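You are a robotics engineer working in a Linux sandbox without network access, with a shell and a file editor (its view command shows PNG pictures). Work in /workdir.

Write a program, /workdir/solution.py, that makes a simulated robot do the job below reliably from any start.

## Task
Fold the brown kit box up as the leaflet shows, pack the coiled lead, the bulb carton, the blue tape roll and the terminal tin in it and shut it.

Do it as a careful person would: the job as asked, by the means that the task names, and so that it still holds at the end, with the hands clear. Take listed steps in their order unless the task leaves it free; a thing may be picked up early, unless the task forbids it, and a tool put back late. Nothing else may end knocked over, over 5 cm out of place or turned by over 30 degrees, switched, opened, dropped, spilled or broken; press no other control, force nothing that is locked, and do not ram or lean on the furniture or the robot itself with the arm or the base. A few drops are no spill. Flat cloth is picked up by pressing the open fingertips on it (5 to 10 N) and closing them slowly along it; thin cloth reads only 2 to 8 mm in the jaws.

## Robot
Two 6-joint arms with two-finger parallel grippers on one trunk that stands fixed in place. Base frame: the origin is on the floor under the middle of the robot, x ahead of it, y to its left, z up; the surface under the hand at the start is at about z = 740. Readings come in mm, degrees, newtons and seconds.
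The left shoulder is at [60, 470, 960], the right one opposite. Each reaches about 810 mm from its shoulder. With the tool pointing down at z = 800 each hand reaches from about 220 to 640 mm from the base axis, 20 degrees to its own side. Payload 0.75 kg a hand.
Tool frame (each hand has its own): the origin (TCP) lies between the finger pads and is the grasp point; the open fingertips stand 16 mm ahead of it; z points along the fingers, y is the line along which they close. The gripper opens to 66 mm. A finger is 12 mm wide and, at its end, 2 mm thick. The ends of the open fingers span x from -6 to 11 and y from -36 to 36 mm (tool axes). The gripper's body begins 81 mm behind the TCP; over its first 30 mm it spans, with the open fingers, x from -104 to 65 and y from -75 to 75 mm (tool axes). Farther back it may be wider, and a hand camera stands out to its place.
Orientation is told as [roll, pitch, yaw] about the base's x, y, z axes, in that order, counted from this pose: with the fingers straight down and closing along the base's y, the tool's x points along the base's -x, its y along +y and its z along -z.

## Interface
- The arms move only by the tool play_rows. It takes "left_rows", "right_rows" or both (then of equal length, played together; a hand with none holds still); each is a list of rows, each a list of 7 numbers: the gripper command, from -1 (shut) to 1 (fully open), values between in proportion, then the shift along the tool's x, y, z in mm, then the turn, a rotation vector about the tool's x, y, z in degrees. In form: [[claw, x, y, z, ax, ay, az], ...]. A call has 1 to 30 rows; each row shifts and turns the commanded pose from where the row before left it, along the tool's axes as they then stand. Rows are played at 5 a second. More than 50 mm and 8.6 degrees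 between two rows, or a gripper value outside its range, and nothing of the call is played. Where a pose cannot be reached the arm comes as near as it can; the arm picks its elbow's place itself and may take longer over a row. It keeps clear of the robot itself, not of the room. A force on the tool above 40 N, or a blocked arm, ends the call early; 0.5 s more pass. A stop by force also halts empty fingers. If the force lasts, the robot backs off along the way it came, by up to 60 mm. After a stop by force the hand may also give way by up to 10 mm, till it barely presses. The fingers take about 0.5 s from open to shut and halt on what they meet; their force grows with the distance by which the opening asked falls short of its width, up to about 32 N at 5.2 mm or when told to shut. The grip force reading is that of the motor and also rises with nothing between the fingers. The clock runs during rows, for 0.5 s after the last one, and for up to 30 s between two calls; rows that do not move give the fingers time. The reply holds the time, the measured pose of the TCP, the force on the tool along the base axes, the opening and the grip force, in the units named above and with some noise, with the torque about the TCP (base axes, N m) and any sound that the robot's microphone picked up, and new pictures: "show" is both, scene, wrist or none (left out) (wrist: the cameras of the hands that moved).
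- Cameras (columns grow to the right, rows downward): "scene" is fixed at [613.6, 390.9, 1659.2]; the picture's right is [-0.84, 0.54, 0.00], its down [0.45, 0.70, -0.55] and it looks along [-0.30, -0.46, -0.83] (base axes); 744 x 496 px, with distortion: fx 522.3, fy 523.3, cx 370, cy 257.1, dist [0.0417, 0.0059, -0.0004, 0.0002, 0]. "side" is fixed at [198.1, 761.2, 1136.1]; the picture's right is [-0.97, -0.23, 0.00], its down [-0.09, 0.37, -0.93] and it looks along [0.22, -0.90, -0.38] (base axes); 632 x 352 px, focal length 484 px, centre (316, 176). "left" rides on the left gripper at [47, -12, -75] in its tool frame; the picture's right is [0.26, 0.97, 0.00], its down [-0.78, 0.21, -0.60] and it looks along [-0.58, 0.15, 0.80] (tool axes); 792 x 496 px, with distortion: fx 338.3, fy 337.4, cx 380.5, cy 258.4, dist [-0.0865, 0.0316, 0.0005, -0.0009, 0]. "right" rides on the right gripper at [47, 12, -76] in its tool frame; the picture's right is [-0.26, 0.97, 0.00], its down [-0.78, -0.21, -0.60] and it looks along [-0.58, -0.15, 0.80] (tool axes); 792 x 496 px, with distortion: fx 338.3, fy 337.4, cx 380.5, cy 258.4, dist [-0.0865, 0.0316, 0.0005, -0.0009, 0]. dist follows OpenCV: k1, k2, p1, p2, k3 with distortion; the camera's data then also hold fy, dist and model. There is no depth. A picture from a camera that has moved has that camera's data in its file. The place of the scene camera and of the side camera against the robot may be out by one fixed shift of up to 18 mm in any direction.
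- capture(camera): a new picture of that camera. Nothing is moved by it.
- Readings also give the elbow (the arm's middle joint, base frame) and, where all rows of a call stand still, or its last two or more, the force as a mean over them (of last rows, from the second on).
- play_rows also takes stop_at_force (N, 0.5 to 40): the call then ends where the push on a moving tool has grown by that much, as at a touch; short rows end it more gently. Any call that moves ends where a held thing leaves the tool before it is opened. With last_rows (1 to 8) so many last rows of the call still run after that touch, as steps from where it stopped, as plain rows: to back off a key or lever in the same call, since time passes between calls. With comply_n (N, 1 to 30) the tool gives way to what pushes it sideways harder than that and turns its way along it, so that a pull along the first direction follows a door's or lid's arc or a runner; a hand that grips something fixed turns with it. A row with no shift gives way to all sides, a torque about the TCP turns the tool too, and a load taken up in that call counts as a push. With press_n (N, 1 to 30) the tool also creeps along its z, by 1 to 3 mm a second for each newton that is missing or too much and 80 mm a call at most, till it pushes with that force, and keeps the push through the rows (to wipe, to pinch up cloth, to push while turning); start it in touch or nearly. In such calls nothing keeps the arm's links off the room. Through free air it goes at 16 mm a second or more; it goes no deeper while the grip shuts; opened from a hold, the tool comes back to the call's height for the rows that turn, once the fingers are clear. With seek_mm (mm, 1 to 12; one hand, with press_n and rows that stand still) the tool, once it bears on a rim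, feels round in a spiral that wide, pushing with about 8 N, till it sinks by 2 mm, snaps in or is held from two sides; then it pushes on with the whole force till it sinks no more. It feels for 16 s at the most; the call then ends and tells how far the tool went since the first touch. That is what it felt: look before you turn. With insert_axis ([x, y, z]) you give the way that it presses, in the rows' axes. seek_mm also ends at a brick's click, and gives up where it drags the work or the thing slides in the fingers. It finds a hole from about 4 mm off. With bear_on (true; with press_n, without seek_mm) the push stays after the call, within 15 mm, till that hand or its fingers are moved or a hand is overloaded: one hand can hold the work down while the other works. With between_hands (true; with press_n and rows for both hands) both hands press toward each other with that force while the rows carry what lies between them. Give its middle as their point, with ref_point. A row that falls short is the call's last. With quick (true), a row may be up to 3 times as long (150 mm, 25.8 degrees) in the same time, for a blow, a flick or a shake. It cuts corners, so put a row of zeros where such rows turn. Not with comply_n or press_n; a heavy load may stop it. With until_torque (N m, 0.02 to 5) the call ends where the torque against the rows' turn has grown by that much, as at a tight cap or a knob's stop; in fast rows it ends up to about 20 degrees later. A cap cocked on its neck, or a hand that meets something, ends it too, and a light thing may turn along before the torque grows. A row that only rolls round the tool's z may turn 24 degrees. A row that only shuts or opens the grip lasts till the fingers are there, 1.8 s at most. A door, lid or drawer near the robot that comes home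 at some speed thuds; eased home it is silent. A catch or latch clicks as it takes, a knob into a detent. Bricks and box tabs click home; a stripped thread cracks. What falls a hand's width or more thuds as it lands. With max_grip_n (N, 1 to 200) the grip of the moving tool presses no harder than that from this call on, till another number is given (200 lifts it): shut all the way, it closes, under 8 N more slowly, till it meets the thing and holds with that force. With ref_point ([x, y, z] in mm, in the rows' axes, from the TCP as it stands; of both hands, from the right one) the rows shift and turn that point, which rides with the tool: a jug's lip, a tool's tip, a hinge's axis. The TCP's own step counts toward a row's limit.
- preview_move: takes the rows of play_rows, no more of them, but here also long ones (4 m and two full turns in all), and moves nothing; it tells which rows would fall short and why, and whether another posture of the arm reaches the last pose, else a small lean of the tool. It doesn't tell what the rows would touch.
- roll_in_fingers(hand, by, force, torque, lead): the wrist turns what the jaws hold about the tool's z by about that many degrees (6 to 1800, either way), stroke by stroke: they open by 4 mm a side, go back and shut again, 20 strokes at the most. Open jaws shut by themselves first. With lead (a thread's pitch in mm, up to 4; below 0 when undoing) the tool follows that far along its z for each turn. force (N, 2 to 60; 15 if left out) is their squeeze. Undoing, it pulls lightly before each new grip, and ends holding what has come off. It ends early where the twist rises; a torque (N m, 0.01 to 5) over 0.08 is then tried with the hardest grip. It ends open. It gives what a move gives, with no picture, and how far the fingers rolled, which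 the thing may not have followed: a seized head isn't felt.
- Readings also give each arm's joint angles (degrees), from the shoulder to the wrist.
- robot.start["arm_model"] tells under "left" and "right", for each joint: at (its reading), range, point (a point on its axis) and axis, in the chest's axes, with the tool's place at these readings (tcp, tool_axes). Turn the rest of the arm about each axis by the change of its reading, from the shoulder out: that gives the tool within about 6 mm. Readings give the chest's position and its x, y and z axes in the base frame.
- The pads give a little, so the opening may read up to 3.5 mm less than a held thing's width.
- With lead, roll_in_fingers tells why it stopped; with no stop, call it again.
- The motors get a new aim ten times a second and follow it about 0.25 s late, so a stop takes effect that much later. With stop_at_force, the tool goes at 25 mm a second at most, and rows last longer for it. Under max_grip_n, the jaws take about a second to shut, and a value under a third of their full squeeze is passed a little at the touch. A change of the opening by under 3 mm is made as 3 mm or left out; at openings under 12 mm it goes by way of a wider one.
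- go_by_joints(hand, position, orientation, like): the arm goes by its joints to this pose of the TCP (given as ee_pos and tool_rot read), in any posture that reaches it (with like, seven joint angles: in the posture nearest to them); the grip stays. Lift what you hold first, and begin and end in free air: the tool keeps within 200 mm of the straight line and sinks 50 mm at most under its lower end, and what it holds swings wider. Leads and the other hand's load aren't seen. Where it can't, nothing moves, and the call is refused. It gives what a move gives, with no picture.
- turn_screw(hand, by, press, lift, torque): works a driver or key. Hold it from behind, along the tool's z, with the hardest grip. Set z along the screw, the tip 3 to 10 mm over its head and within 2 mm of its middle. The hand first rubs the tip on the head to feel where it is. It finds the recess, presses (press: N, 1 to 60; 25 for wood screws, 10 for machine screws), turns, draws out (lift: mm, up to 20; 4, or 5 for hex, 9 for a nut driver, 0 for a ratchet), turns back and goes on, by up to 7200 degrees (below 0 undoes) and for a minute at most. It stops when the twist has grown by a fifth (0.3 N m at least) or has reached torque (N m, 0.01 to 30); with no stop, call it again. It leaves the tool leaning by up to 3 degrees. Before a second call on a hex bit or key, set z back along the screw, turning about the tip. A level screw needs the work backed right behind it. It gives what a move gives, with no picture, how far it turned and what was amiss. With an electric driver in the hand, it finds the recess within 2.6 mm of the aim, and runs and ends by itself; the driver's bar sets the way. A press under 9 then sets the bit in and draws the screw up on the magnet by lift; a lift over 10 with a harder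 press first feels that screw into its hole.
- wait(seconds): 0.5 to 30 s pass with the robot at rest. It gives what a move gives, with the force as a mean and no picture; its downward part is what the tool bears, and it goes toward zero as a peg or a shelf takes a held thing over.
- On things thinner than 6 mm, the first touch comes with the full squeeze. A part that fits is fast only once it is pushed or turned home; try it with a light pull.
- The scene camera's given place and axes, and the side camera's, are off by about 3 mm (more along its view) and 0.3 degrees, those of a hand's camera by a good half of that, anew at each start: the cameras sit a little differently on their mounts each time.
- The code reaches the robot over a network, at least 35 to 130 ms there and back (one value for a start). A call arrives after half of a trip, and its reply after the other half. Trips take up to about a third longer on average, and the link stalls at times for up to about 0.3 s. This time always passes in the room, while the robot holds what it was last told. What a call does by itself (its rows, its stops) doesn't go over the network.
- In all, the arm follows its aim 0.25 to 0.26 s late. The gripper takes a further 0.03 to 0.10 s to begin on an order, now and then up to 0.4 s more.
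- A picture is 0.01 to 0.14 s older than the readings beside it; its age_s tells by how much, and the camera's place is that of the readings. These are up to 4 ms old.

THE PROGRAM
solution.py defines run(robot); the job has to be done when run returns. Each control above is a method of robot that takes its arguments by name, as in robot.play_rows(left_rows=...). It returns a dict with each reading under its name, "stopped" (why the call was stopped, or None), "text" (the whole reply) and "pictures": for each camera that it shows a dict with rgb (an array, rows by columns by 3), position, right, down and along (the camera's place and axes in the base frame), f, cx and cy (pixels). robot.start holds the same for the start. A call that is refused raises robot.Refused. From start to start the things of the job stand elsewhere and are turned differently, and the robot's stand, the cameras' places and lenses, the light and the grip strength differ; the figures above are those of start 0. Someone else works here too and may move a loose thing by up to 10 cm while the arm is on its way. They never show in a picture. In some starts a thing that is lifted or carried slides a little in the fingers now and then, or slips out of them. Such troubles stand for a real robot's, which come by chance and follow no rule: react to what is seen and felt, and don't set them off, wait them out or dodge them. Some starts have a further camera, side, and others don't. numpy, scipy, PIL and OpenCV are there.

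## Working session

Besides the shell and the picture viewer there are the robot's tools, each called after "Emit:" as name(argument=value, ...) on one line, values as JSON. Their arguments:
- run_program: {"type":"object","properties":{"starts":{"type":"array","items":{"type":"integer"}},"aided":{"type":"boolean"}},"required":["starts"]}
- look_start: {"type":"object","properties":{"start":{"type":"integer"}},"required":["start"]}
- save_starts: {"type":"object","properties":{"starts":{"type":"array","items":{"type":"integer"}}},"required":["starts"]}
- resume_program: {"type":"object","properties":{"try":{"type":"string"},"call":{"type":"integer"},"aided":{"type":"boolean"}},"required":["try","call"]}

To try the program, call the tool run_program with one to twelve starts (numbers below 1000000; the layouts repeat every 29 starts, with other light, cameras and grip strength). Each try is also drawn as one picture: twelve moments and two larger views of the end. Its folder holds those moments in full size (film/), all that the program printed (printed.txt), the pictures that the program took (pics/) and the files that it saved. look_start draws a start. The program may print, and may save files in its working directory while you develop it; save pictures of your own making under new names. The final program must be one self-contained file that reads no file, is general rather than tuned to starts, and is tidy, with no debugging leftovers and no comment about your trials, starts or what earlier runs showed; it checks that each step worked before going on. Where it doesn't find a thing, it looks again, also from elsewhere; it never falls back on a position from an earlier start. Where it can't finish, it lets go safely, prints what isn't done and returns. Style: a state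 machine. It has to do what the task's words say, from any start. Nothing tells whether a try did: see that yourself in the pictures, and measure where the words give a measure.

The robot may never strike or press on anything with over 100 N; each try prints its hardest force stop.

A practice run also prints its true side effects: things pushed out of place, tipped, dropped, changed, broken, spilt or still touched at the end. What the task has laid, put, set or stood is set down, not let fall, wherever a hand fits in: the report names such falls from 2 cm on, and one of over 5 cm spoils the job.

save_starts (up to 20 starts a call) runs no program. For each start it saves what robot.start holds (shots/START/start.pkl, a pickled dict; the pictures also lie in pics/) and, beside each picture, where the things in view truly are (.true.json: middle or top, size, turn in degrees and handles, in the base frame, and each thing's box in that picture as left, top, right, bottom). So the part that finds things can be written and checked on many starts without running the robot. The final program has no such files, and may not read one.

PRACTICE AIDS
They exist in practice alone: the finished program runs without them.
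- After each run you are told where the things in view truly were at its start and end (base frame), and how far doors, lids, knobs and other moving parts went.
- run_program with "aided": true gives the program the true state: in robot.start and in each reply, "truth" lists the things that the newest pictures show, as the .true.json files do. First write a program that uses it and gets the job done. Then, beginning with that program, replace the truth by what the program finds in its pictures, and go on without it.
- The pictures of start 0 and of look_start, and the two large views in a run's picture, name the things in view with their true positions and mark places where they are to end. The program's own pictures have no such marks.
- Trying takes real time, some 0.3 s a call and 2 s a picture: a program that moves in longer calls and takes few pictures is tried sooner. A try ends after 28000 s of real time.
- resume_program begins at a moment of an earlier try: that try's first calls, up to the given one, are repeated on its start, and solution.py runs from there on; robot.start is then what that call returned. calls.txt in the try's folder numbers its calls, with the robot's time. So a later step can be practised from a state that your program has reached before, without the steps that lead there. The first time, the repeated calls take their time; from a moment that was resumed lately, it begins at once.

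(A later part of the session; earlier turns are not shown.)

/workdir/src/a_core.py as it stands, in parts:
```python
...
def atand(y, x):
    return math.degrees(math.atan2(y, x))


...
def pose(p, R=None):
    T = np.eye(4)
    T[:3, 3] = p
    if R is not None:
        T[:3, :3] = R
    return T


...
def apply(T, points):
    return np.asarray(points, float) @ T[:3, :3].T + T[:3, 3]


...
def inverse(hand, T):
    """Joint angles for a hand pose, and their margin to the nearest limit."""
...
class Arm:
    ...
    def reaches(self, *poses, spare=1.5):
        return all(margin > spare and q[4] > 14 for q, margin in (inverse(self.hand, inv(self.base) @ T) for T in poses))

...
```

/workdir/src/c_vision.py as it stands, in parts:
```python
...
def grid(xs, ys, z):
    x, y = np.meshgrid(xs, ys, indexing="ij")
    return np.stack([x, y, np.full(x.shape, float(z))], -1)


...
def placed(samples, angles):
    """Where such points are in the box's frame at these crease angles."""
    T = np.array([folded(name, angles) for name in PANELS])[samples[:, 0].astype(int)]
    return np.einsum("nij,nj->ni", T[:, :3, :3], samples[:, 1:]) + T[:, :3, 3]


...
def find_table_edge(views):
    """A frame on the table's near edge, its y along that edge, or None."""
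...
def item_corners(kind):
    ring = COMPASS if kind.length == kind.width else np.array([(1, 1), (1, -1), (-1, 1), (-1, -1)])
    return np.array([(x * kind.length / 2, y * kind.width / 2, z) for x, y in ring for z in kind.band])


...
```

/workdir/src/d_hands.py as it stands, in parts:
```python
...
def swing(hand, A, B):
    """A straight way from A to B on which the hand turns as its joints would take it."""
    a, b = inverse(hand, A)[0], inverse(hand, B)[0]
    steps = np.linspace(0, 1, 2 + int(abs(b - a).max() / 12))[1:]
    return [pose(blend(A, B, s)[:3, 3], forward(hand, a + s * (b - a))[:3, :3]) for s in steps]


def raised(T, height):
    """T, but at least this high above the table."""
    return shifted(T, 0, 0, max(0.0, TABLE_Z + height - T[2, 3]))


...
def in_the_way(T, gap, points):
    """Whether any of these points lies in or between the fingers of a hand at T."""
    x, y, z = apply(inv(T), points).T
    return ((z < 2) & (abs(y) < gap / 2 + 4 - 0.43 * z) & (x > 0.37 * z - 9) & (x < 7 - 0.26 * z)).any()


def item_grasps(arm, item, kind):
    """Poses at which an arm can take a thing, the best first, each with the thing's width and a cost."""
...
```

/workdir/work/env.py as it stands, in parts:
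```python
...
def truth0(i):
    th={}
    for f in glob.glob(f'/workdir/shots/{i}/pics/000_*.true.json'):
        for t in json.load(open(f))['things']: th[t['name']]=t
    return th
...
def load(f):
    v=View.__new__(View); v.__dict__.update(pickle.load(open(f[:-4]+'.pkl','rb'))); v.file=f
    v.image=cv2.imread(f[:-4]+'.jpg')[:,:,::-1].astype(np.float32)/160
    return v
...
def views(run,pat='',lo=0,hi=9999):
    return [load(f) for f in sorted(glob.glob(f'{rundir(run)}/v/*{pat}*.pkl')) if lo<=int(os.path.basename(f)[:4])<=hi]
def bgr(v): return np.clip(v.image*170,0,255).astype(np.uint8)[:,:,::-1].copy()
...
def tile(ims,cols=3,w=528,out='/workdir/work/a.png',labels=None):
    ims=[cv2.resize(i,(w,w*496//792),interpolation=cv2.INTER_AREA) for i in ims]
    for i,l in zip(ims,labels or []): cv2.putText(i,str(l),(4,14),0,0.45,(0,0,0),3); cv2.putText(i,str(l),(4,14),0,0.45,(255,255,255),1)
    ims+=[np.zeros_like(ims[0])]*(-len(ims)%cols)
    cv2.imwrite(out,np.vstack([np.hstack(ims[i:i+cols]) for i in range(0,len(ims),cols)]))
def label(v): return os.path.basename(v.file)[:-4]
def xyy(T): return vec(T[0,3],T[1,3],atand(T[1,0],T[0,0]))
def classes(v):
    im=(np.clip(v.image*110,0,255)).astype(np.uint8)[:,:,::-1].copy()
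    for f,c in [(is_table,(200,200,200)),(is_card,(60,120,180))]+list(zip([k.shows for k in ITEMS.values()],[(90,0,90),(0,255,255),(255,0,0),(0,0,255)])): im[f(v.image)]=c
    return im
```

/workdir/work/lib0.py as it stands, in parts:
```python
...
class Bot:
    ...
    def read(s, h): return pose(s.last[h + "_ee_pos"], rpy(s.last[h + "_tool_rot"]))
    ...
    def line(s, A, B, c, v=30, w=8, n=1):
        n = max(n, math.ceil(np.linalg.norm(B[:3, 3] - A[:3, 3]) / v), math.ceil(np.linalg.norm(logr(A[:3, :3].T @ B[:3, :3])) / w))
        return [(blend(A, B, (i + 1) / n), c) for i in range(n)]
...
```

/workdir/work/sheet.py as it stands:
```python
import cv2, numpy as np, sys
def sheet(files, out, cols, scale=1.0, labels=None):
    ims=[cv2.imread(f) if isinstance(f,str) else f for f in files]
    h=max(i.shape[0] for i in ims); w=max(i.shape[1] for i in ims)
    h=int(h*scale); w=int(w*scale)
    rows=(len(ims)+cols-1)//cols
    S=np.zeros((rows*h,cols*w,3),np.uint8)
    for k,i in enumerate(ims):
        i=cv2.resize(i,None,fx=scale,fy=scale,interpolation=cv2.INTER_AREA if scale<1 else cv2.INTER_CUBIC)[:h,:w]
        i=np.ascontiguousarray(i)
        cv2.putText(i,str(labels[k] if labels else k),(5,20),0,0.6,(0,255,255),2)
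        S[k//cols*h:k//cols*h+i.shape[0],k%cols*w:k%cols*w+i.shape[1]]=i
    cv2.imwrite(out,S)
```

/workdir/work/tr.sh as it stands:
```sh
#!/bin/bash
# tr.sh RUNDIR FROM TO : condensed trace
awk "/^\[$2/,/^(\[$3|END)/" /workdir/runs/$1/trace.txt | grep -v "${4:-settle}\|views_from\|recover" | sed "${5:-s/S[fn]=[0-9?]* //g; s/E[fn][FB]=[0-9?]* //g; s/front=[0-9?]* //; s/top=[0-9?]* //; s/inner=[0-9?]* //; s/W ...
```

```bash
cd /workdir; cat src/d_hands.py; sed -n 260,349p src/c_vision.py; bash work/tr.sh 055_start84 "19 " "19_2" settle "s/zz//;"
```

```text
# ---------------------------------------------------------------- hand poses

def hand_pose(point, along, closing=None, camera=None):
    """A hand pose from the fingers' direction and either their closing line or the camera's side."""
    z = unit(along)
    y = np.cross(z, camera) if closing is None else np.asarray(closing, float)
    y = unit(y - z * (y @ z))
    return pose(point, np.column_stack([np.cross(y, z), y, z]))


def toward(heading, dip):
    return vec(cosd(heading) * cosd(dip), sind(heading) * cosd(dip), -sind(dip))


def aimed(point, heading, dip, roll=0.0):
    """A hand pose; with no roll the fingers close level and the camera is underneath."""
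    return hand_pose(point, toward(heading, dip), camera=toward(heading, dip + 90)) @ pose([0, 0, 0], rz(roll))


def outer_finger(name, T):
    """Which finger (its sign along the hand's y) is outside or under a panel; T is in the box's frame."""
    return math.copysign(1, T[:3, 1] @ vec(*PANELS[name][2], -1))


def by_outer_finger(name, point, R):
    """The pose of the open hand whose outer finger ends at this point."""
    return pose(point, R) @ pose([0, -outer_finger(name, R) * OPEN / 2, 0])


def panel_point(name, along, out, up):
    """A point given from a panel's crease: along it, outward and upward."""
    _, crease, outward, _ = PANELS[name]
    return vec(*crease, 0) + along * np.abs([outward[1], outward[0], 0]) + out * vec(*outward, 0) + up * UP


def depth_of(name):
    _, crease, outward, outline = PANELS[name]
    return ((np.array(outline) - crease) @ outward).max()


def finger_face(side):
    """Points along the edges of a finger, from its end."""
    return np.array([(x + dx * s, side * (y + dy * s), -s) for s in range(80)
                     for x, dx in ((-6, -0.37), (4, 0.26)) for y, dy in ((0, 0), (1.5, 0.43))])


def behind(name, angle, radius, along, R):
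    """The hand pose at which the outer finger bears on a panel's outer face or on its edge."""
    outward = vec(*PANELS[name][2], 0)
    u, n = outward * cosd(angle) + UP * sind(angle), UP * cosd(angle) - outward * sind(angle)
    finger = finger_face(outer_finger(name, R)) @ R.T
    clear = (finger @ n)[radius + finger @ u <= depth_of(name)].max() + CARD / 2
    return by_outer_finger(name, panel_point(name, along, 0, CARD / 2) + radius * u - clear * n, R)


def swing(hand, A, B):
    """A straight way from A to B on which the hand turns as its joints would take it."""
    a, b = inverse(hand, A)[0], inverse(hand, B)[0]
    steps = np.linspace(0, 1, 2 + int(abs(b - a).max() / 12))[1:]
    return [pose(blend(A, B, s)[:3, 3], forward(hand, a + s * (b - a))[:3, :3]) for s in steps]


def raised(T, height):
    """T, but at least this high above the table."""
    return shifted(T, 0, 0, max(0.0, TABLE_Z + height - T[2, 3]))


def pressed_angle(name, T):
    """The angle to which the open hand at T (in the box's frame) has pressed a panel with its outer finger."""
    points = apply(T, finger_face(outer_finger(name, T)) + [0, outer_finger(name, T) * OPEN / 2, 0]) - panel_point(name, 0, 0, CARD / 2)
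    out, up = points @ vec(*PANELS[name][2], 0), points[:, 2]
    radius = np.hypot(out, up)
    angles = np.degrees(np.arctan2(up, out) + CARD / 2 / radius)
    return angles[radius <= max(depth_of(name), radius.min())].max()


def within_reach(hand, T):
    """T, drawn toward the shoulder till the arm gets there and the hand stays clear of the table's far end."""
    back = unit((shoulder(hand) - T[:3, 3]) * [1, 1, 0])
    while (inverse(hand, T)[1] < 5 or apply(T, [-125, 0, -130])[0] > 650) and norm((T[:3, 3] - shoulder(hand))[:2]) > 250:
        T = shifted(T, *(5 * back))
    return T


def heading_from(hand, point):
    return atand(*(point - shoulder(hand))[1::-1])


def pointing(hand, point):
    """The hand pose that puts the fingertips on a point, leaning as far as the reach needs."""
    return aimed(point, heading_from(hand, point), np.interp(norm((point - shoulder(hand))[:2]), [300, 550, 700], [90, 80, 48]))


def survey_poses(hand, target):
    """Five quite different hand poses from which the camera sees a point."""
    s = SIGN[hand]
    for out, side, roll, distance in ((10, 25, 70, 270), (35, 15, -20, 230), (5, 0, -50, 300), (-5, -25, -110, 250),
                                      (25, -25, 20, 240)):
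        R = rz(heading_from(hand, target)) @ ry(-out) @ rx(s * side) @ rz(s * roll) @ np.diag([-1.0, 1.0, -1.0])
        yield within_reach(hand, pose(target - R @ (unit([-0.35, 0, 0.93]) * distance + CAMERA_PLACE[hand]), R))


HAND_CORNERS = np.array([(-108, 0, -108), (61, 0, -87), (0, 75, -88), (0, -75, -88)])


def in_the_way(T, gap, points):
    """Whether any of these points lies in or between the fingers of a hand at T."""
    x, y, z = apply(inv(T), points).T
    return ((z < 2) & (abs(y) < gap / 2 + 4 - 0.43 * z) & (x > 0.37 * z - 9) & (x < 7 - 0.26 * z)).any()


def item_grasps(arm, item, kind):
    """Poses at which an arm can take a thing, the best first, each with the thing's width and a cost."""
    if kind.length == kind.width:
        sides = [(heading_from(arm.hand, item[:3, 3]) + a, kind.width, abs(wrap(a)) / 60) for a in range(0, 360, 15)]
    else:  # the pads turn a block square as they close
        sides = [(yaw_of(item) + a, kind.length, 30) for a in (90, 270)]
        sides += [(yaw_of(item) + a + twist, kind.width, 2 * abs(twist)) for a in (0, 180) for twist in (0, 20, -20, 35, -35)]
    options = sorted((extra + abs(tilt) + 2 * abs(lean), heading, width, tilt, lean) for heading, width, extra in sides
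                     for tilt in range(-50, 51, 5) for lean in (0, 8, -8, 16, -16) if width < 50 or not lean)
    for cost, heading, width, tilt, lean in options:
        R = aimed([0, 0, 0], heading, 90 - tilt)[:3, :3] @ rx(lean)
        T = pose(item[:3, 3] + UP * (7 + 28 * abs(sind(lean))) + R[:, 2] * [4, 4, 0], R)
        if arm.reaches(T, shifted(T, 0, 0, 70)) and apply(T, HAND_CORNERS)[:, 2].min() > TABLE_Z + 24:
            yield T, width, cost
        return [inv(blank) @ v.camera(*errors[v.hand]) for v in views]

    def misses(x):
        return [rim_misses(v, camera, {}, *rim) / 3 for v, camera, rim in zip(views, cameras(x), rims)]

    x, spread = np.zeros(39), [40, 40, 5] + ([3, 3, 3, 0.3, 0.3, 0.01] + [1.5] * 6 + [0.4] * 3 + [0.2] * 3) * 2
    for reach in (12, 5, 4):
        x, _ = robust_fit(lambda x: np.concatenate(misses(x)), x, spread, 0.5)
        rims = [find_rim(v, camera, {}, reach) for v, camera in zip(views, cameras(x))]
    agree = [v.hand for v, r in zip(views, misses(x)) if (abs(r) < 0.4).sum() > max(30, 0.7 * len(r))]
    return *unpack(x), min(agree.count(h) for h in HANDS)


# ---------------------------------------------------------------- seeing the table and the things on it

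def find_table_edge(views):
    """A frame on the table's near edge, its y along that edge, or None."""
    xs, ys, seen = np.arange(190, 320, 0.5), np.arange(-450, 451, 10), []
    for view in views:
        colour = view.colours(view.project(grid(xs, ys, TABLE_Z)))
        beyond = np.lib.stride_tricks.sliding_window_view(is_table(colour), 40, 0).all(-1)[6:]
        rise = (colour[4:, :, 2] - colour[:-4, :, 2])[:len(beyond)] * beyond
        seen += [(xs[k + 2], y) for k, y, step in zip(rise.argmax(0), ys, rise.max(0)) if step > 0.1]
    if len(seen) < 30:
        return None
    x, y = np.array(seen).T
    lines = grid(xs, np.arange(-0.1, 0.1, 0.002), 0).reshape(-1, 3)
    at, slope, _ = lines[(abs(lines[:, :1] + lines[:, 1:2] * y - x) < 1.5).sum(1).argmax()]
    near = abs(at + slope * y - x) < 2.5
    if near.sum() < 30 or np.ptp(y[near]) < 250:
        return None
    slope, at = np.polyfit(y[near], x[near], 1)
    return pose([at, 0, TABLE_Z], rz(-atand(slope, 1)))


Kind = namedtuple("Kind", "length width band slot shows")  # band: the heights between which it shows its colour
ITEMS = {
    "coiled lead": Kind(54, 54, (5, 17), (-31, -29), lambda c: (c.max(-1) < 0.42) & (contrast(c, 0, 2) < 0.15)),
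    "bulb carton": Kind(60, 30, (0, 28), (38, -29), lambda c: (hue(c) < 0.33) & (c[..., 0] - c[..., 2] > 0.33)),
    "blue tape roll": Kind(54, 54, (0, 19), (-31, 36), lambda c: contrast(c, 2, 0) > 0.2),
    "terminal tin": Kind(48, 48, (15, 21), (33, 36), lambda c: (hue(c) > 0.75) & (c[..., 0] - c[..., 1] > 0.25))}
COMPASS = np.array([(cosd(a), sind(a)) for a in range(0, 360, 10)])


def item_corners(kind):
    ring = COMPASS if kind.length == kind.width else np.array([(1, 1), (1, -1), (-1, 1), (-1, -1)])
    return np.array([(x * kind.length / 2, y * kind.width / 2, z) for x, y in ring for z in kind.band])


def find_item(view, kind):
    """The poses at which this picture shows such a thing, each with how badly its outline fits, in mm."""
    mask, corners, found = kind.shows(view.image).astype(np.uint8), item_corners(kind), []
    closed = [cv2.morphologyEx(mask, cv2.MORPH_CLOSE, np.ones((gap, gap))) for gap in (7, 19)]  # highlights leave gaps
    patches = [cv2.morphologyEx(image, cv2.MORPH_OPEN, np.ones((3, 3))) for image in closed]
    for contour in [c for image in patches for c in cv2.findContours(image, cv2.RETR_EXTERNAL, cv2.CHAIN_APPROX_NONE)[0]]:
        hull = cv2.convexHull(contour)[:, 0]
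        if len(contour) < 40 or hull.min() < 2 or (hull.max(0) > np.array(mask.shape[::-1]) - 3).any():
            continue
        extent = (hull @ COMPASS.T).max(0) + 0.5
        middle = view.on_plane((hull.min(0) + hull.max(0)) / 2, TABLE_Z + np.mean(kind.band))
        scale = norm(middle - view.pose[:3, 3]) / view.focal[0]
        if not 0.6 < (extent[:18] + extent[18:]).max() * scale / kind.length < 2.2 or middle[0] > 780:
            continue

        def at(x):
            return pose([middle[0] + x[0], middle[1] + x[1], TABLE_Z], rz(x[2]))

        def misses(x):
            return ((view.project(apply(at(x), corners)) @ COMPASS.T).max(0) - extent) * scale

        yaw = min(range(-90, 90, 15), key=lambda a: norm(misses([0, 0, a])))
        x, r = robust_fit(misses, [0, 0, yaw], [30, 30, 300], 2.0)
        found.append((float(np.sqrt(np.mean(r ** 2))), at(x)))
    return found


def best_sighting(views, kind, near=None):
    """The pose of a thing from the picture in which it fits best, or None."""
    seen = [(misfit + norm(T[:3, 3] - v.pose[:3, 3]) / 200, T) for v in views for misfit, T in find_item(v, kind)
            if misfit < 3.5 and (near is None or norm((T - near)[:2, 3]) < 140)]
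    return min(seen, key=lambda s: s[0])[1] if seen else None


def bare_spots(views):
    """Places on the table with nothing on it for a hand's width round them."""
    points = grid(np.arange(200, 700, 5), np.arange(-640, 641, 5), TABLE_Z)
    bare = np.any([is_table(v.colours(v.project(points))) for v in views], 0).astype(np.uint8)
    bare = np.pad(cv2.morphologyEx(bare, cv2.MORPH_CLOSE, np.ones((2, 2))), 1)
    room = 5 * cv2.distanceTransform(bare, cv2.DIST_L2, 5)[1:-1, 1:-1]
    return points[::2, ::2][room[::2, ::2] > 55]

[19 @472 993s] pack the blue tape roll
 473 pack.park.go | B [ 54.3 402.7 240.3] m[5.8 2.9 0.3] w65.5
 TROUBLE 473 a hand can't get to [596. 316. 796.] ['<lambda>', 'pack', '_carry', 'carry_item', 'go', 'move']
 look 480: moved [-0.1 -0.1 -0. ] err [ 2.8 1.2 -0.1] ['380/0.010'] | Sf=90 Sn=90 EfF=90 EnF=90 EfB=89? EnB=85 front=90 top=84 inner=95 flap=57 Wf=91 Wn=91
[19_1 @480 1005s] pack the blue tape roll
 481 pack.park.go | B [ 53.6 402.2 239.8] m[ 5.3 2.3 -0.2] w65.5
 TROUBLE 481 a hand can't get to [596. 316. 796.] ['<lambda>', 'pack', '_carry', 'carry_item', 'go', 'move']
 look 487: moved [-0.1 0.1 -0. ] err [ 2.7 1.3 -0.1] ['384/0.010'] | Sf=90 Sn=90 EfF=90 EnF=90 EfB=89? EnB=85 front=90 top=84 inner=95 flap=57 Wf=91 Wn=91
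[19_2 @487 1017s] pack the blue tape roll
```

```bash
cd /workdir/work; cat > /tmp/x.py <<'E'
exec(open('/workdir/work/env.py').read())
for ck in ('ck_19','ck_19_2'):
    st=pickle.load(open(f'/workdir/runs/055_start84/{ck}.pkl','rb'))
    arm=Arm.__new__(Arm); arm.__dict__.update(st['arms']['left'])
    item=st['data']['items']['blue tape roll']; kind=ITEMS['blue tape roll']
    T,w,c=next(item_grasps(arm,item,kind))
    print(xyy(item),c,inverse('left',inv(arm.base)@T))
    G=T@pose([0,0,-50]); print(G[:3,3],inverse('left',inv(arm.base)@G))
    start=raised(arm.aim,95)
    for P in [start]+swing('left',start,raised(G,95))+[G]:
        print(P[:3,3],*inverse('left',inv(arm.base)@P))
E
PYTHONPATH=$PYTHONPATH:. python3 /tmp/x.py
cat > /tmp/y.py <<'E'
exec(open('/workdir/work/env.py').read())
vs=views('055_start86','',0,36)
print([label(v) for v in vs]); 
vs=[v for v in vs if 'survey' in label(v) or 'find' in label(v)]
tile([bgr(v) for v in vs[:6]]+[classes(v) for v in vs[:6]],cols=3,w=500)
E
PYTHONPATH=$PYTHONPATH:. python3 /tmp/y.py
```

```text
[588.2 318.  -48.3] 0.0 (array([16.1, 54.8, 59.2, -0.2, 66.2,  0.2]), np.float64(15.196754643925615))
[588.2 318.  797. ] (array([16.2, 50.2, 58. , -0.2, 71.9,  0.2]), np.float64(19.753855005280954))
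[341.1  28.8 835. ] [ 57.8  41.4  67.3   0.   71.6 -32.3] 28.600144246602234
[402.9 101.1 835. ] [ 47.4  37.4  74.5  -0.   68.3 -24.2] 32.55395903604307
[464.7 173.4 835. ] [ 36.5  37.1  75.2  -0.1  68.  -16.6] 32.93349318219526
[526.4 245.7 835. ] [25.9 40.2 69.4 -0.1 70.6 -8.6] 29.786864029359442
[588.2 318.  835. ] [16.2 47.6 55.6 -0.2 77.   0.2] 22.331581381823867
[588.2 318.  797. ] [16.2 50.2 58.  -0.2 71.9  0.2] 19.753855005280954
[588.2 318.  -48.3] 0.0 (array([16.1, 54.8, 59.2, -0.2, 66.2,  0.2]), np.float64(15.196754643925615))
[588.2 318.  797. ] (array([16.2, 50.2, 58. , -0.2, 71.9,  0.2]), np.float64(19.753855005280954))
[349.2 154.9 940. ] [ 47.8  16.4  88.3  -0.   75.6 -30.1] 50.44947481004186
[428.9 209.2 905. ] [ 35.6  22.8  85.4  -0.1  72.  -21.7] 47.23043497631687
[508.5 263.6 870. ] [ 24.9  33.   75.4  -0.1  71.9 -11.7] 37.04385815654649
[588.2 318.  835. ] [16.2 47.6 55.6 -0.2 77.   0.2] 22.331581381823867
[588.2 318.  797. ] [16.2 50.2 58.  -0.2 71.9  0.2] 19.753855005280954
['0002_find_blank-views_from_left', '0004_find_blank-views_from_right', '0007_calibrate_arms-views_from_left', '0009_calibrate_arms-views_from_left', '0011_calibrate_arms-views_from_left', '0013_calibrate_arms-views_from_left', '0015_calibrate_arms-views_from_left', '0018_calibrate_arms-views_from_right', '0020_calibrate_arms-views_from_right', '0022_calibrate_arms-views_from_right', '0024_calibrate_arms-views_from_right', '0026_calibrate_arms-views_from_right', '0028__survey-survey_table_right', '0030__survey-survey_table_right', '0032__survey-survey_table_left', '0034__survey-survey_table_left']
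```

View /workdir/work/a.png

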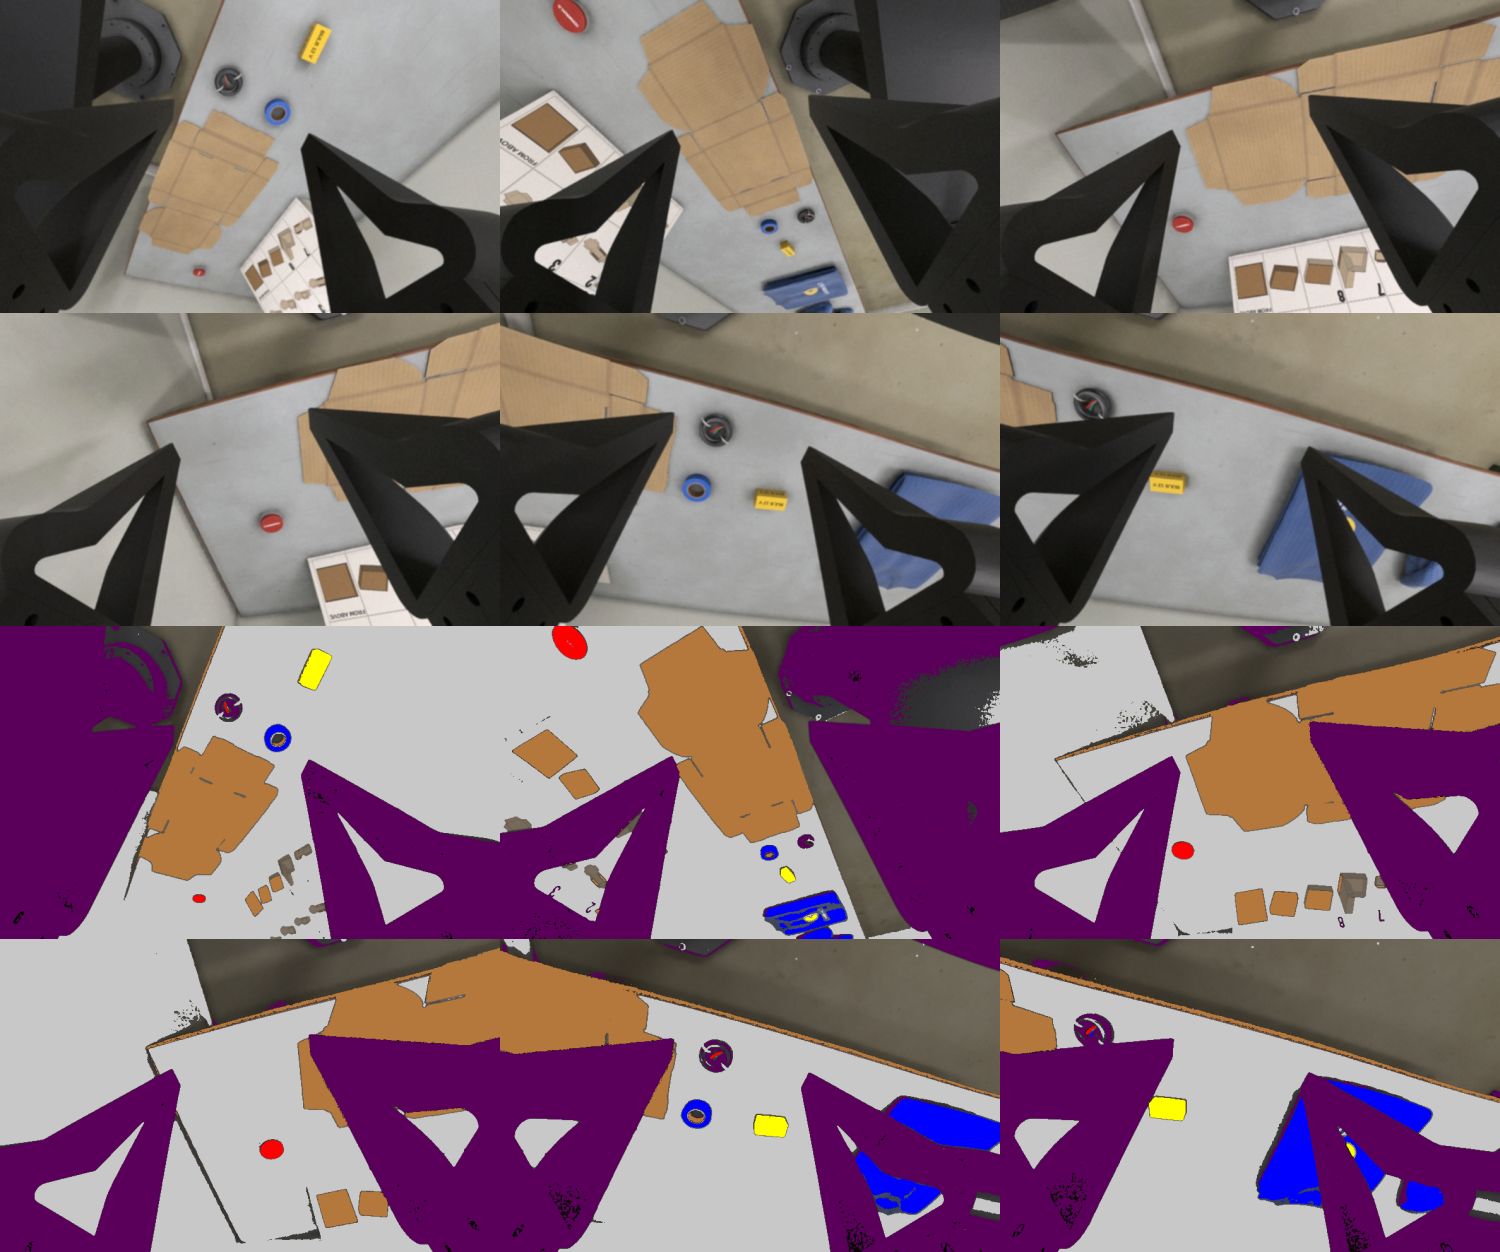

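```bash
cd /workdir/work; ls ../shots | tr '\n' ' '; grep -h "edge \[" ../runs/*/dev.txt /dev/null -H | sed 's/.*runs\/[0-9]*_start\([0-9]*\).*edge \[ *\([0-9.]*\) .*/\1 \2/' | awk '{l=$1%29; e[l]=e[l]" "int($2)} END{for(l=0;l<29;l++) print l, e[l]}' | cut -c1-60; cat > /tmp/y.py <<'E'
exec(open('/workdir/work/env.py').read())
s=start(0); print(s['pictures'].keys()); print({k:v for k,v in s['pictures']['scene'].items() if k!='rgb'})
import os
for i in sorted(map(int,os.listdir('/workdir/shots'))):
    th=truth0(i); print(i, [np.array(t['centre'][:2]).round() for n,t in th.items() if 'shirt' in n][:1], [ (n,np.array(t['centre'][:2]).round()) for n,t in th.items() if 'kit box' not in n and 'shirt' not in n and n not in ITEMS], np.array(th['brown kit box']['centre'][:2]).round())
E
PYTHONPATH=$PYTHONPATH:. python3 /tmp/y.py | cut -c1-200
```

```text
0 1 10 11 12 13 14 15 16 17 18 19 2 20 21 22 23 24 25 26 27 28 29 3 30 31 4 47 48 5 6 7 8 9 0  246 246
1  240 240 240
2  239
3  245 245 246 245
4  245 245 245
5 
6  242
7  244
8  247 248
9  248 248
10  241 241
11  245
12  247 247 247
13  240
14  288 287 287
15  250 250
16  242 242
17  240
18  245 245 245 245
19  247 248 248 248
20  247
21  240
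22  238
23  247
24  295
25  248 248
26  240
27  246
28 
dict_keys(['scene', 'right', 'left', 'side'])
{'position': array([ 613.6,  390.9, 1659.2]), 'right': array([-0.8,  0.5,  0. ]), 'down': array([ 0.5,  0.7, -0.6]), 'along': array([-0.3, -0.5, -0.8]), 'f': 522.3, 'cx': 370.0, 'cy': 257.1, 'fy': 523
0 [] [] [ 415. -107.]
1 [] [] [471. -14.]
2 [array([480., 741.])] [] [471.  -1.]
3 [] [] [ 457. -152.]
4 [] [] [439. -18.]
5 [] [] [413.   9.]
6 [] [] [389. -33.]
7 [] [] [467.  -9.]
8 [] [] [402. -36.]
9 [] [] [467. -98.]
10 [] [] [428. -61.]
11 [] [] [391.  40.]
12 [] [] [450.  -6.]
13 [] [] [369. -23.]
14 [] [] [ 448. -132.]
15 [] [] [383. -11.]
16 [] [] [448.  -6.]
17 [] [] [382. -99.]
18 [] [] [ 446. -155.]
19 [array([480., 741.])] [] [ 397. -224.]
20 [] [] [426. -36.]
21 [] [] [365.   8.]
22 [] [] [466. -30.]
23 [] [] [409.   2.]
24 [] [] [432. -51.]
25 [] [] [411.  12.]
26 [] [] [ 430. -124.]
27 [] [] [ 384. -104.]
28 [] [] [476. -33.]
29 [] [] [ 415. -107.]
30 [] [] [471. -14.]
31 [array([480., 741.])] [] [471.  -1.]
47 [] [] [ 446. -155.]
48 [] [] [ 397. -224.]
```

```bash
cd /workdir; sed -i 's/np.arange(190, 320, 0.5)/np.arange(190, 400, 0.5)/' src/c_vision.py; cd work; cat > /tmp/y.py <<'E'
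exec(open('/workdir/work/env.py').read())
vs=views('055_start86','',0,36)
print(xyy(find_table_edge([v for v in vs if 'survey' in label(v)])))
ims=[]
for i in (5,28,14):
    p=start(i)['pictures']['scene']; R=np.column_stack([p['right'],p['down'],p['along']])
    P=grid(np.arange(150,1050,2),np.arange(-800,801,2),740); X=(P-p['position'])@R
    x,y=X[...,0]/X[...,2],X[...,1]/X[...,2]; r=x*x+y*y; k=1+p['dist'][0]*r+p['dist'][1]*r*r
    im=cv2.remap(p['rgb'][:,:,::-1],(x*k*p['f']+p['cx']).astype(np.float32),(y*k*p['fy']+p['cy']).astype(np.float32),1)
    for xx in range(200,1000,100): cv2.line(im,(0,(xx-150)//2),(800,(xx-150)//2),(0,255,0),1); cv2.putText(im,str(xx),(2,(xx-150)//2-2),0,0.4,(0,0,255),1)
    ims.append(im)
cv2.imwrite('/workdir/work/a.png',np.vstack(ims))
E
PYTHONPATH=$PYTHONPATH:. python3 /tmp/y.py | cut -c1-200; cat dry.py
```

```text
[338.5   0.   -0.3]
"""dry.py STARTS...: runs the job's plan against an ideal robot with true positions; reports reach failures and clearances"""
import sys,os,pickle,glob,json
os.makedirs('/tmp/dry',exist_ok=True); os.chdir('/tmp/dry')
src=''.join(open(f).read() for f in sorted(glob.glob('/workdir/src/[a-y]_*.py')))+'\nSTATE=""\nCALL0=0\n'+open('/workdir/work/dev.py').read()+open('/workdir/work/geom.py').read()
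src+='''
DRY=True
class Fake:
    class Refused(Exception): pass
    def __init__(s,start): s.start=start; s.r=dict(start,text="heard: click"); s.r.pop("truth"); s.T={h:read_pose(start,h)@inv(TIP) for h in HANDS}; s.gap={h:66 for h in HANDS}; s.t=0
    def reply(s):
        for h in HANDS:
            s.r[h+'_ee_pos']=s.T[h][:3,3].tolist(); s.r[h+'_tool_rot']=Rotation.from_matrix(s.T[h][:3,:3]@np.diag([-1.,1,-1])).as_euler('xyz',degrees=True).tolist(); s.r[h+'_gripper_width']=s.gap[h]
        s.r['stopped']=None; s.r["time_s"]=s.t; s.r["text"]="heard: click" if "latch" in callers() else ""; return dict(s.r)
    def play_rows(s,**kw):
        n=max(len(kw.get(h+'_rows',[])) for h in HANDS); s.t+=0.2*n+0.7; worst={}
        for i in range(n):
            for h in HANDS:
                if h+'_rows' in kw:
                    r=kw[h+'_rows'][i]; assert norm(r[1:4])<50 and norm(r[4:])<8.6,r
                    s.T[h]=s.T[h]@pose(r[1:4],turn(r[4:])); s.gap[h]=(r[0]+1)*33
            for h in HANDS:
                if h+'_rows' in kw and FOOT is not None and JOB.edge is not None and not {"carry_item"}&set(callers()):
                    P=apply(s.T[h]@TIP,np.vstack([p for p,_ in hand_model(h,s.gap[h]).values()])); P=P[P[:,2]<TABLE_Z+36]
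                    FOOT.append((callers()[0],P[::5]))
            for h,o in (HANDS,HANDS[::-1]):
                if h+'_rows' in kw and (i%3==1 or i==n-1) and CLEAR:
                    near=norm((s.T[h]-s.T[o])[:3,3])<330
                    for w,k,d in clear(h,s.T[h]@TIP,s.gap[h],other=(o,s.T[o]@TIP,s.gap[o]) if near else None,edge=EDGE,limit=4):
                        if not (w=='table' and k[0]=='f'): worst[h[0]+'.'+k+'~'+w]=min(d,worst.get(h[0]+'.'+k+'~'+w,99))
        if worst: log('   DRY','.'.join(callers()),{k:float(v) for k,v in worst.items()})
        return s.reply()
    def wait(s,seconds): s.t+=seconds; return s.reply()
Rig.picture=lambda rig,h: None
Arm.friction_and_sag=lambda s,q:(np.full(6,1e-3),np.zeros(6))
Arm.STIFFNESS=np.full(6,1e3)
def check(c,complaint):
    if not c and "reached" in complaint: raise Trouble(complaint)
def find_blank(job):
    job.box=true_pose("brown kit box")
    list(job.views_from([(h, aimed([380, -290 * SIGN[h], TABLE_Z + 350], 80 * SIGN[h], 90)) for h in HANDS])); job.views=[]
    if job.box[0,0]>0: job.rig.mirror(); return "find the flat box"
def calibrate_arms(job):
    for hand in HANDS:
        job.park(OTHER[hand]); list(job.views_from((hand, T) for T in survey_poses(hand, apply(job.box, [0, 40, 0]))))
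find_table_edge=lambda v: pose([EDGE,0,740])
def best_sighting(views,kind,near=None):
    return near if near is not None else true_pose([n for n in ITEMS if ITEMS[n] is kind][0])
def bare_spots(v):
    P=grid(np.arange(200,700,10),np.arange(-560,521,10),740).reshape(-1,3)*[1,-1 if mirrored_now() else 1,1]
    return P[distance_to(P,np.array([true_pose(n)[:3,3] for n in ITEMS]))>85]
STEPS["find the flat box"],STEPS["calibrate the arms"]=find_blank,calibrate_arms
'''
for i in sys.argv[1:]:
    G=dict(FOOT=[] if os.environ.get('FOOT') else None,EDGE=float(os.environ.get('EDGE',245)),CLEAR=int(os.environ.get('CLEAR',1))); exec(compile(src,'solution.py','exec'),G)
    G['STOP']=os.environ.get('STOP')
    st=pickle.load(open(f'/workdir/shots/{i}/start.pkl','rb')); st['truth']=[t for f in glob.glob(f'/workdir/shots/{i}/pics/*.true.json') for t in json.load(open(f))['things']]
    G['run'](G['Fake'](st)); print('start',i)
    for l in open('dev.txt'):
        if 'DRY' in l or 'TROUBLE' in l or 'END' in l or 'item' in l and os.environ.get('ITEM'): print(l.rstrip()[:200])
    if G['FOOT']: pickle.dump(G['FOOT'],open('/tmp/dry/foot.pkl','wb'))
```

View /workdir/work/a.png

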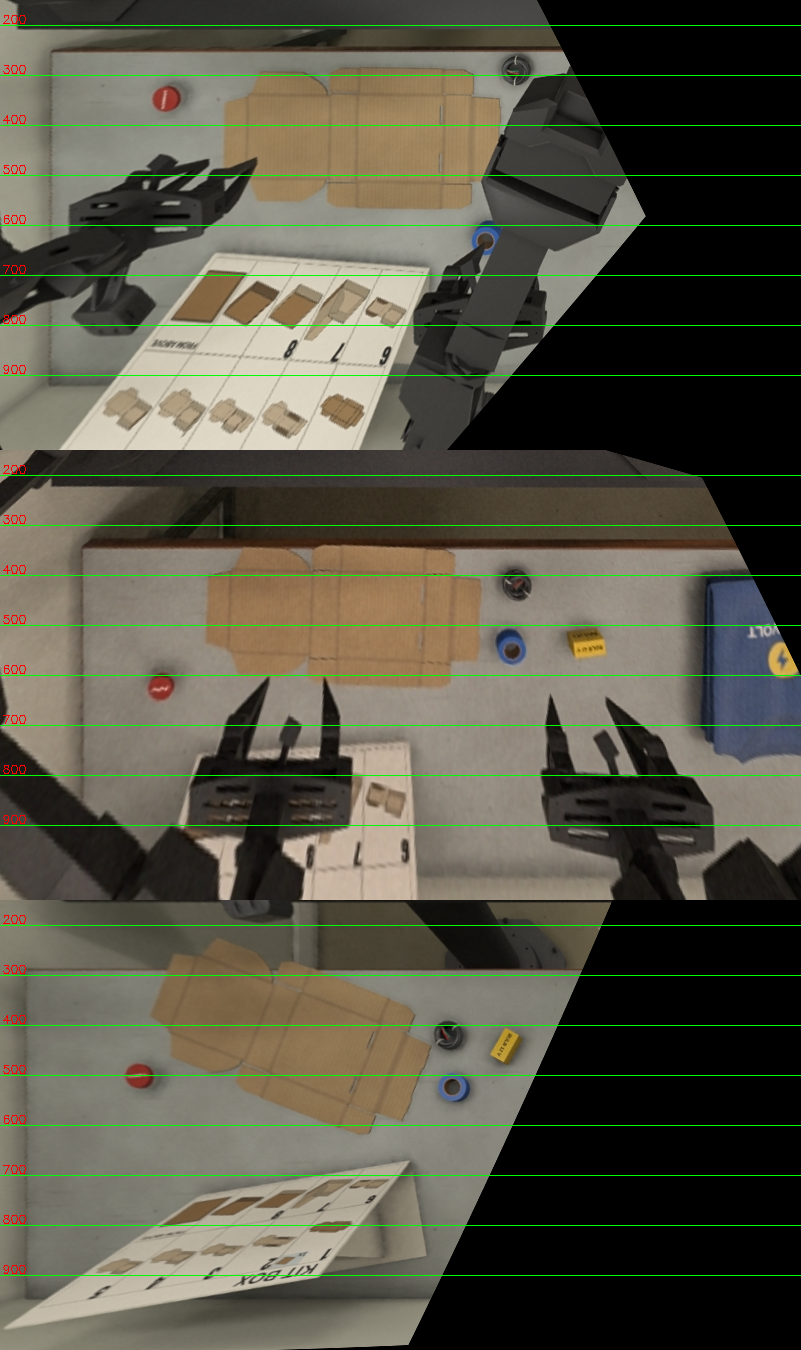

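```bash
cd /workdir/work; cat > /tmp/x.py <<'E'
exec(open('/workdir/work/env.py').read())
st=pickle.load(open(f'/workdir/runs/055_start84/ck_19_2.pkl','rb'))
arm=Arm.__new__(Arm); arm.__dict__.update(st['arms']['left']); D=st['data']
name='blue tape roll'; item=D['items'][name]; kind=ITEMS[name]
rim = apply(D['box'], placed(RIM, D['angles']))
obstacles = np.vstack([rim[rim[:, 2] > TABLE_Z + 5]]+ [apply(T, item_corners(ITEMS[other])) for other, T in D['items'].items() if other != name])
print({n:xyy(T) for n,T in D['items'].items()})
for n,(T,w,c) in enumerate(item_grasps(arm,item,kind)):
    ok=[]
    for side in (1,-1):
        slot = D['box'] @ pose([*kind.slot, CARD], rz(90 + 90 * side - atand(T[1, 1], T[0, 1])))
        g=slot @ pose(-item[:3, 3]) @ T; ok.append(arm.reaches(g,raised(g,73),spare=4))
    print(c,T[:3,3],inverse('left',inv(arm.base)@T)[0],in_the_way(T,66,obstacles),ok)
    if n>24: break
E
PYTHONPATH=$PYTHONPATH:. python3 /tmp/x.py
```

```text
{'coiled lead': array([410.4,  27.2,  -3.2]), 'bulb carton': array([341.9,  26.6, -91. ]), 'blue tape roll': array([588.2, 318. , -48.3]), 'terminal tin': array([ 476.7, -554.3,  -61.7])}
0.0 [588.2 318.  747. ] [16.1 54.8 59.2 -0.2 66.2  0.2] False [False, False]
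0.25 [588.2 318.  747. ] [16.  54.8 59.3 -0.2 66.1 15.1] False [False, False]
0.25 [588.2 318.  747. ] [ 16.3  54.8  59.3  -0.2  66.1 -14.7] False [False, False]
0.5 [588.2 318.  747. ] [15.9 54.7 59.5 -0.2 66.  30. ] False [False, False]
0.5 [588.2 318.  747. ] [ 16.4  54.7  59.5  -0.2  66.  -29.6] False [False, False]
0.75 [588.2 318.  747. ] [15.9 54.5 59.8 -0.2 65.9 44.9] False [False, False]
0.75 [588.2 318.  747. ] [ 16.4  54.5  59.7  -0.2  65.9 -44.5] False [False, False]
1.0 [588.2 318.  747. ] [15.8 54.3 60.1 -0.2 65.7 59.8] False [False, False]
1.0 [588.2 318.  747. ] [ 16.5  54.4  60.1  -0.2  65.7 -59.5] False [False, False]
1.25 [588.2 318.  747. ] [15.7 54.1 60.6 -0.2 65.5 74.8] False [False, False]
1.25 [588.2 318.  747. ] [ 16.6  54.1  60.6  -0.2  65.5 -74.4] False [False, False]
1.5 [588.2 318.  747. ] [15.7 53.9 61.  -0.2 65.2 89.8] False [False, False]
1.5 [588.2 318.  747. ] [ 16.6  53.9  61.   -0.2  65.2 -89.4] False [False, False]
1.75 [588.2 318.  747. ] [ 15.7  53.7  61.5  -0.2  65.  104.8] False [False, False]
1.75 [588.2 318.  747. ] [  16.6   53.7   61.5   -0.2   65.  -104.4] False [False, False]
2.0 [588.2 318.  747. ] [ 15.8  53.5  61.9  -0.2  64.8 119.8] False [False, False]
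2.0 [588.2 318.  747. ] [  16.5   53.5   61.9   -0.2   64.8 -119.5] False [False, False]
2.25 [588.2 318.  747. ] [ 15.9  53.3  62.3  -0.2  64.6 134.9] False [False, False]
2.25 [588.2 318.  747. ] [  16.4   53.3   62.3   -0.2   64.6 -134.5] False [False, False]
2.5 [588.2 318.  747. ] [ 15.9  53.1  62.6  -0.2  64.5 150. ] False [False, False]
2.5 [588.2 318.  747. ] [  16.4   53.1   62.6   -0.2   64.5 -149.6] False [False, False]
2.75 [588.2 318.  747. ] [ 16.   53.   62.8  -0.2  64.4 165.1] False [False, False]
2.75 [588.2 318.  747. ] [  16.3   53.    62.8   -0.2   64.4 -164.7] False [False, False]
5.0 [587.9 318.1 747. ] [16.1 59.6 49.7 -0.1 75.8  0.1] False [False, False]
5.0 [588.6 317.9 747. ] [16.2 50.9 67.2 -0.2 57.1  0.2] False [False, False]
5.25 [587.9 318.  747. ] [15.6 59.4 50.2  1.1 75.5 14.2] False [False, False]
```

```bash
cd /workdir/work; sed -i 's/    print(c,T\[:3,3\].*/    if not any(ok): continue\n    print(c,T[:3,3],inverse("left",inv(arm.base)@T)[0],in_the_way(T,66,obstacles),ok,[inverse("left",inv(arm.base)@P)[0][5].round() for P in swing("left",raised(arm.aim,95),raised(T@pose([0,0,-50]),95))][-4:]); k=globals().get("k",0)+1/; s/if n>24: break/if k>8: break/' /tmp/x.py; PYTHONPATH=$PYTHONPATH:. python3 /tmp/x.py
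```

```text
{'coiled lead': array([410.4,  27.2,  -3.2]), 'bulb carton': array([341.9,  26.6, -91. ]), 'blue tape roll': array([588.2, 318. , -48.3]), 'terminal tin': array([ 476.7, -554.3,  -61.7])}
10.0 [587.6 318.2 747. ] [16.1 66.1 37.3 -0.1 86.9  0.1] False [False, True] [np.float64(-17.0), np.float64(-12.0), np.float64(-6.0), np.float64(0.0)]
10.0 [588.9 317.8 747. ] [16.2 47.7 74.2 -0.2 48.3  0.2] False [True, False] [np.float64(-22.0), np.float64(-12.0), np.float64(0.0)]
10.25 [587.5 318.  747. ] [15.1 65.5 38.3  2.3 86.  13.7] False [False, True] [np.float64(-10.0), np.float64(-3.0), np.float64(5.0), np.float64(14.0)]
10.25 [588.9 318.  747. ] [17.1 47.9 73.8 -3.8 49.  18.3] False [True, False] [np.float64(-19.0), np.float64(-8.0), np.float64(4.0), np.float64(18.0)]
10.25 [587.6 318.4 747. ] [ 17.2  65.5  38.3  -2.5  86.  -13.5] False [False, True] [np.float64(-24.0), np.float64(-21.0), np.float64(-17.0), np.float64(-14.0)]
10.25 [588.8 317.7 747. ] [ 15.2  47.9  73.8   3.4  49.  -17.9] False [True, False] [np.float64(-28.0), np.float64(-24.0), np.float64(-17.0)]
10.5 [587.5 317.8 747. ] [14.2 64.1 41.3  4.6 83.7 27.3] False [False, True] [np.float64(-4.0), np.float64(6.0), np.float64(17.0), np.float64(28.0)]
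10.5 [588.9 318.2 747. ] [18.  48.5 72.5 -7.  50.9 35.9] False [True, False] [np.float64(1.0), np.float64(12.0), np.float64(23.0), np.float64(35.0)]
10.5 [587.7 318.5 747. ] [ 18.1  64.1  41.2  -4.8  83.7 -27. ] False [False, True] [np.float64(-30.0), np.float64(-30.0), np.float64(-29.0), np.float64(-28.0)]
```

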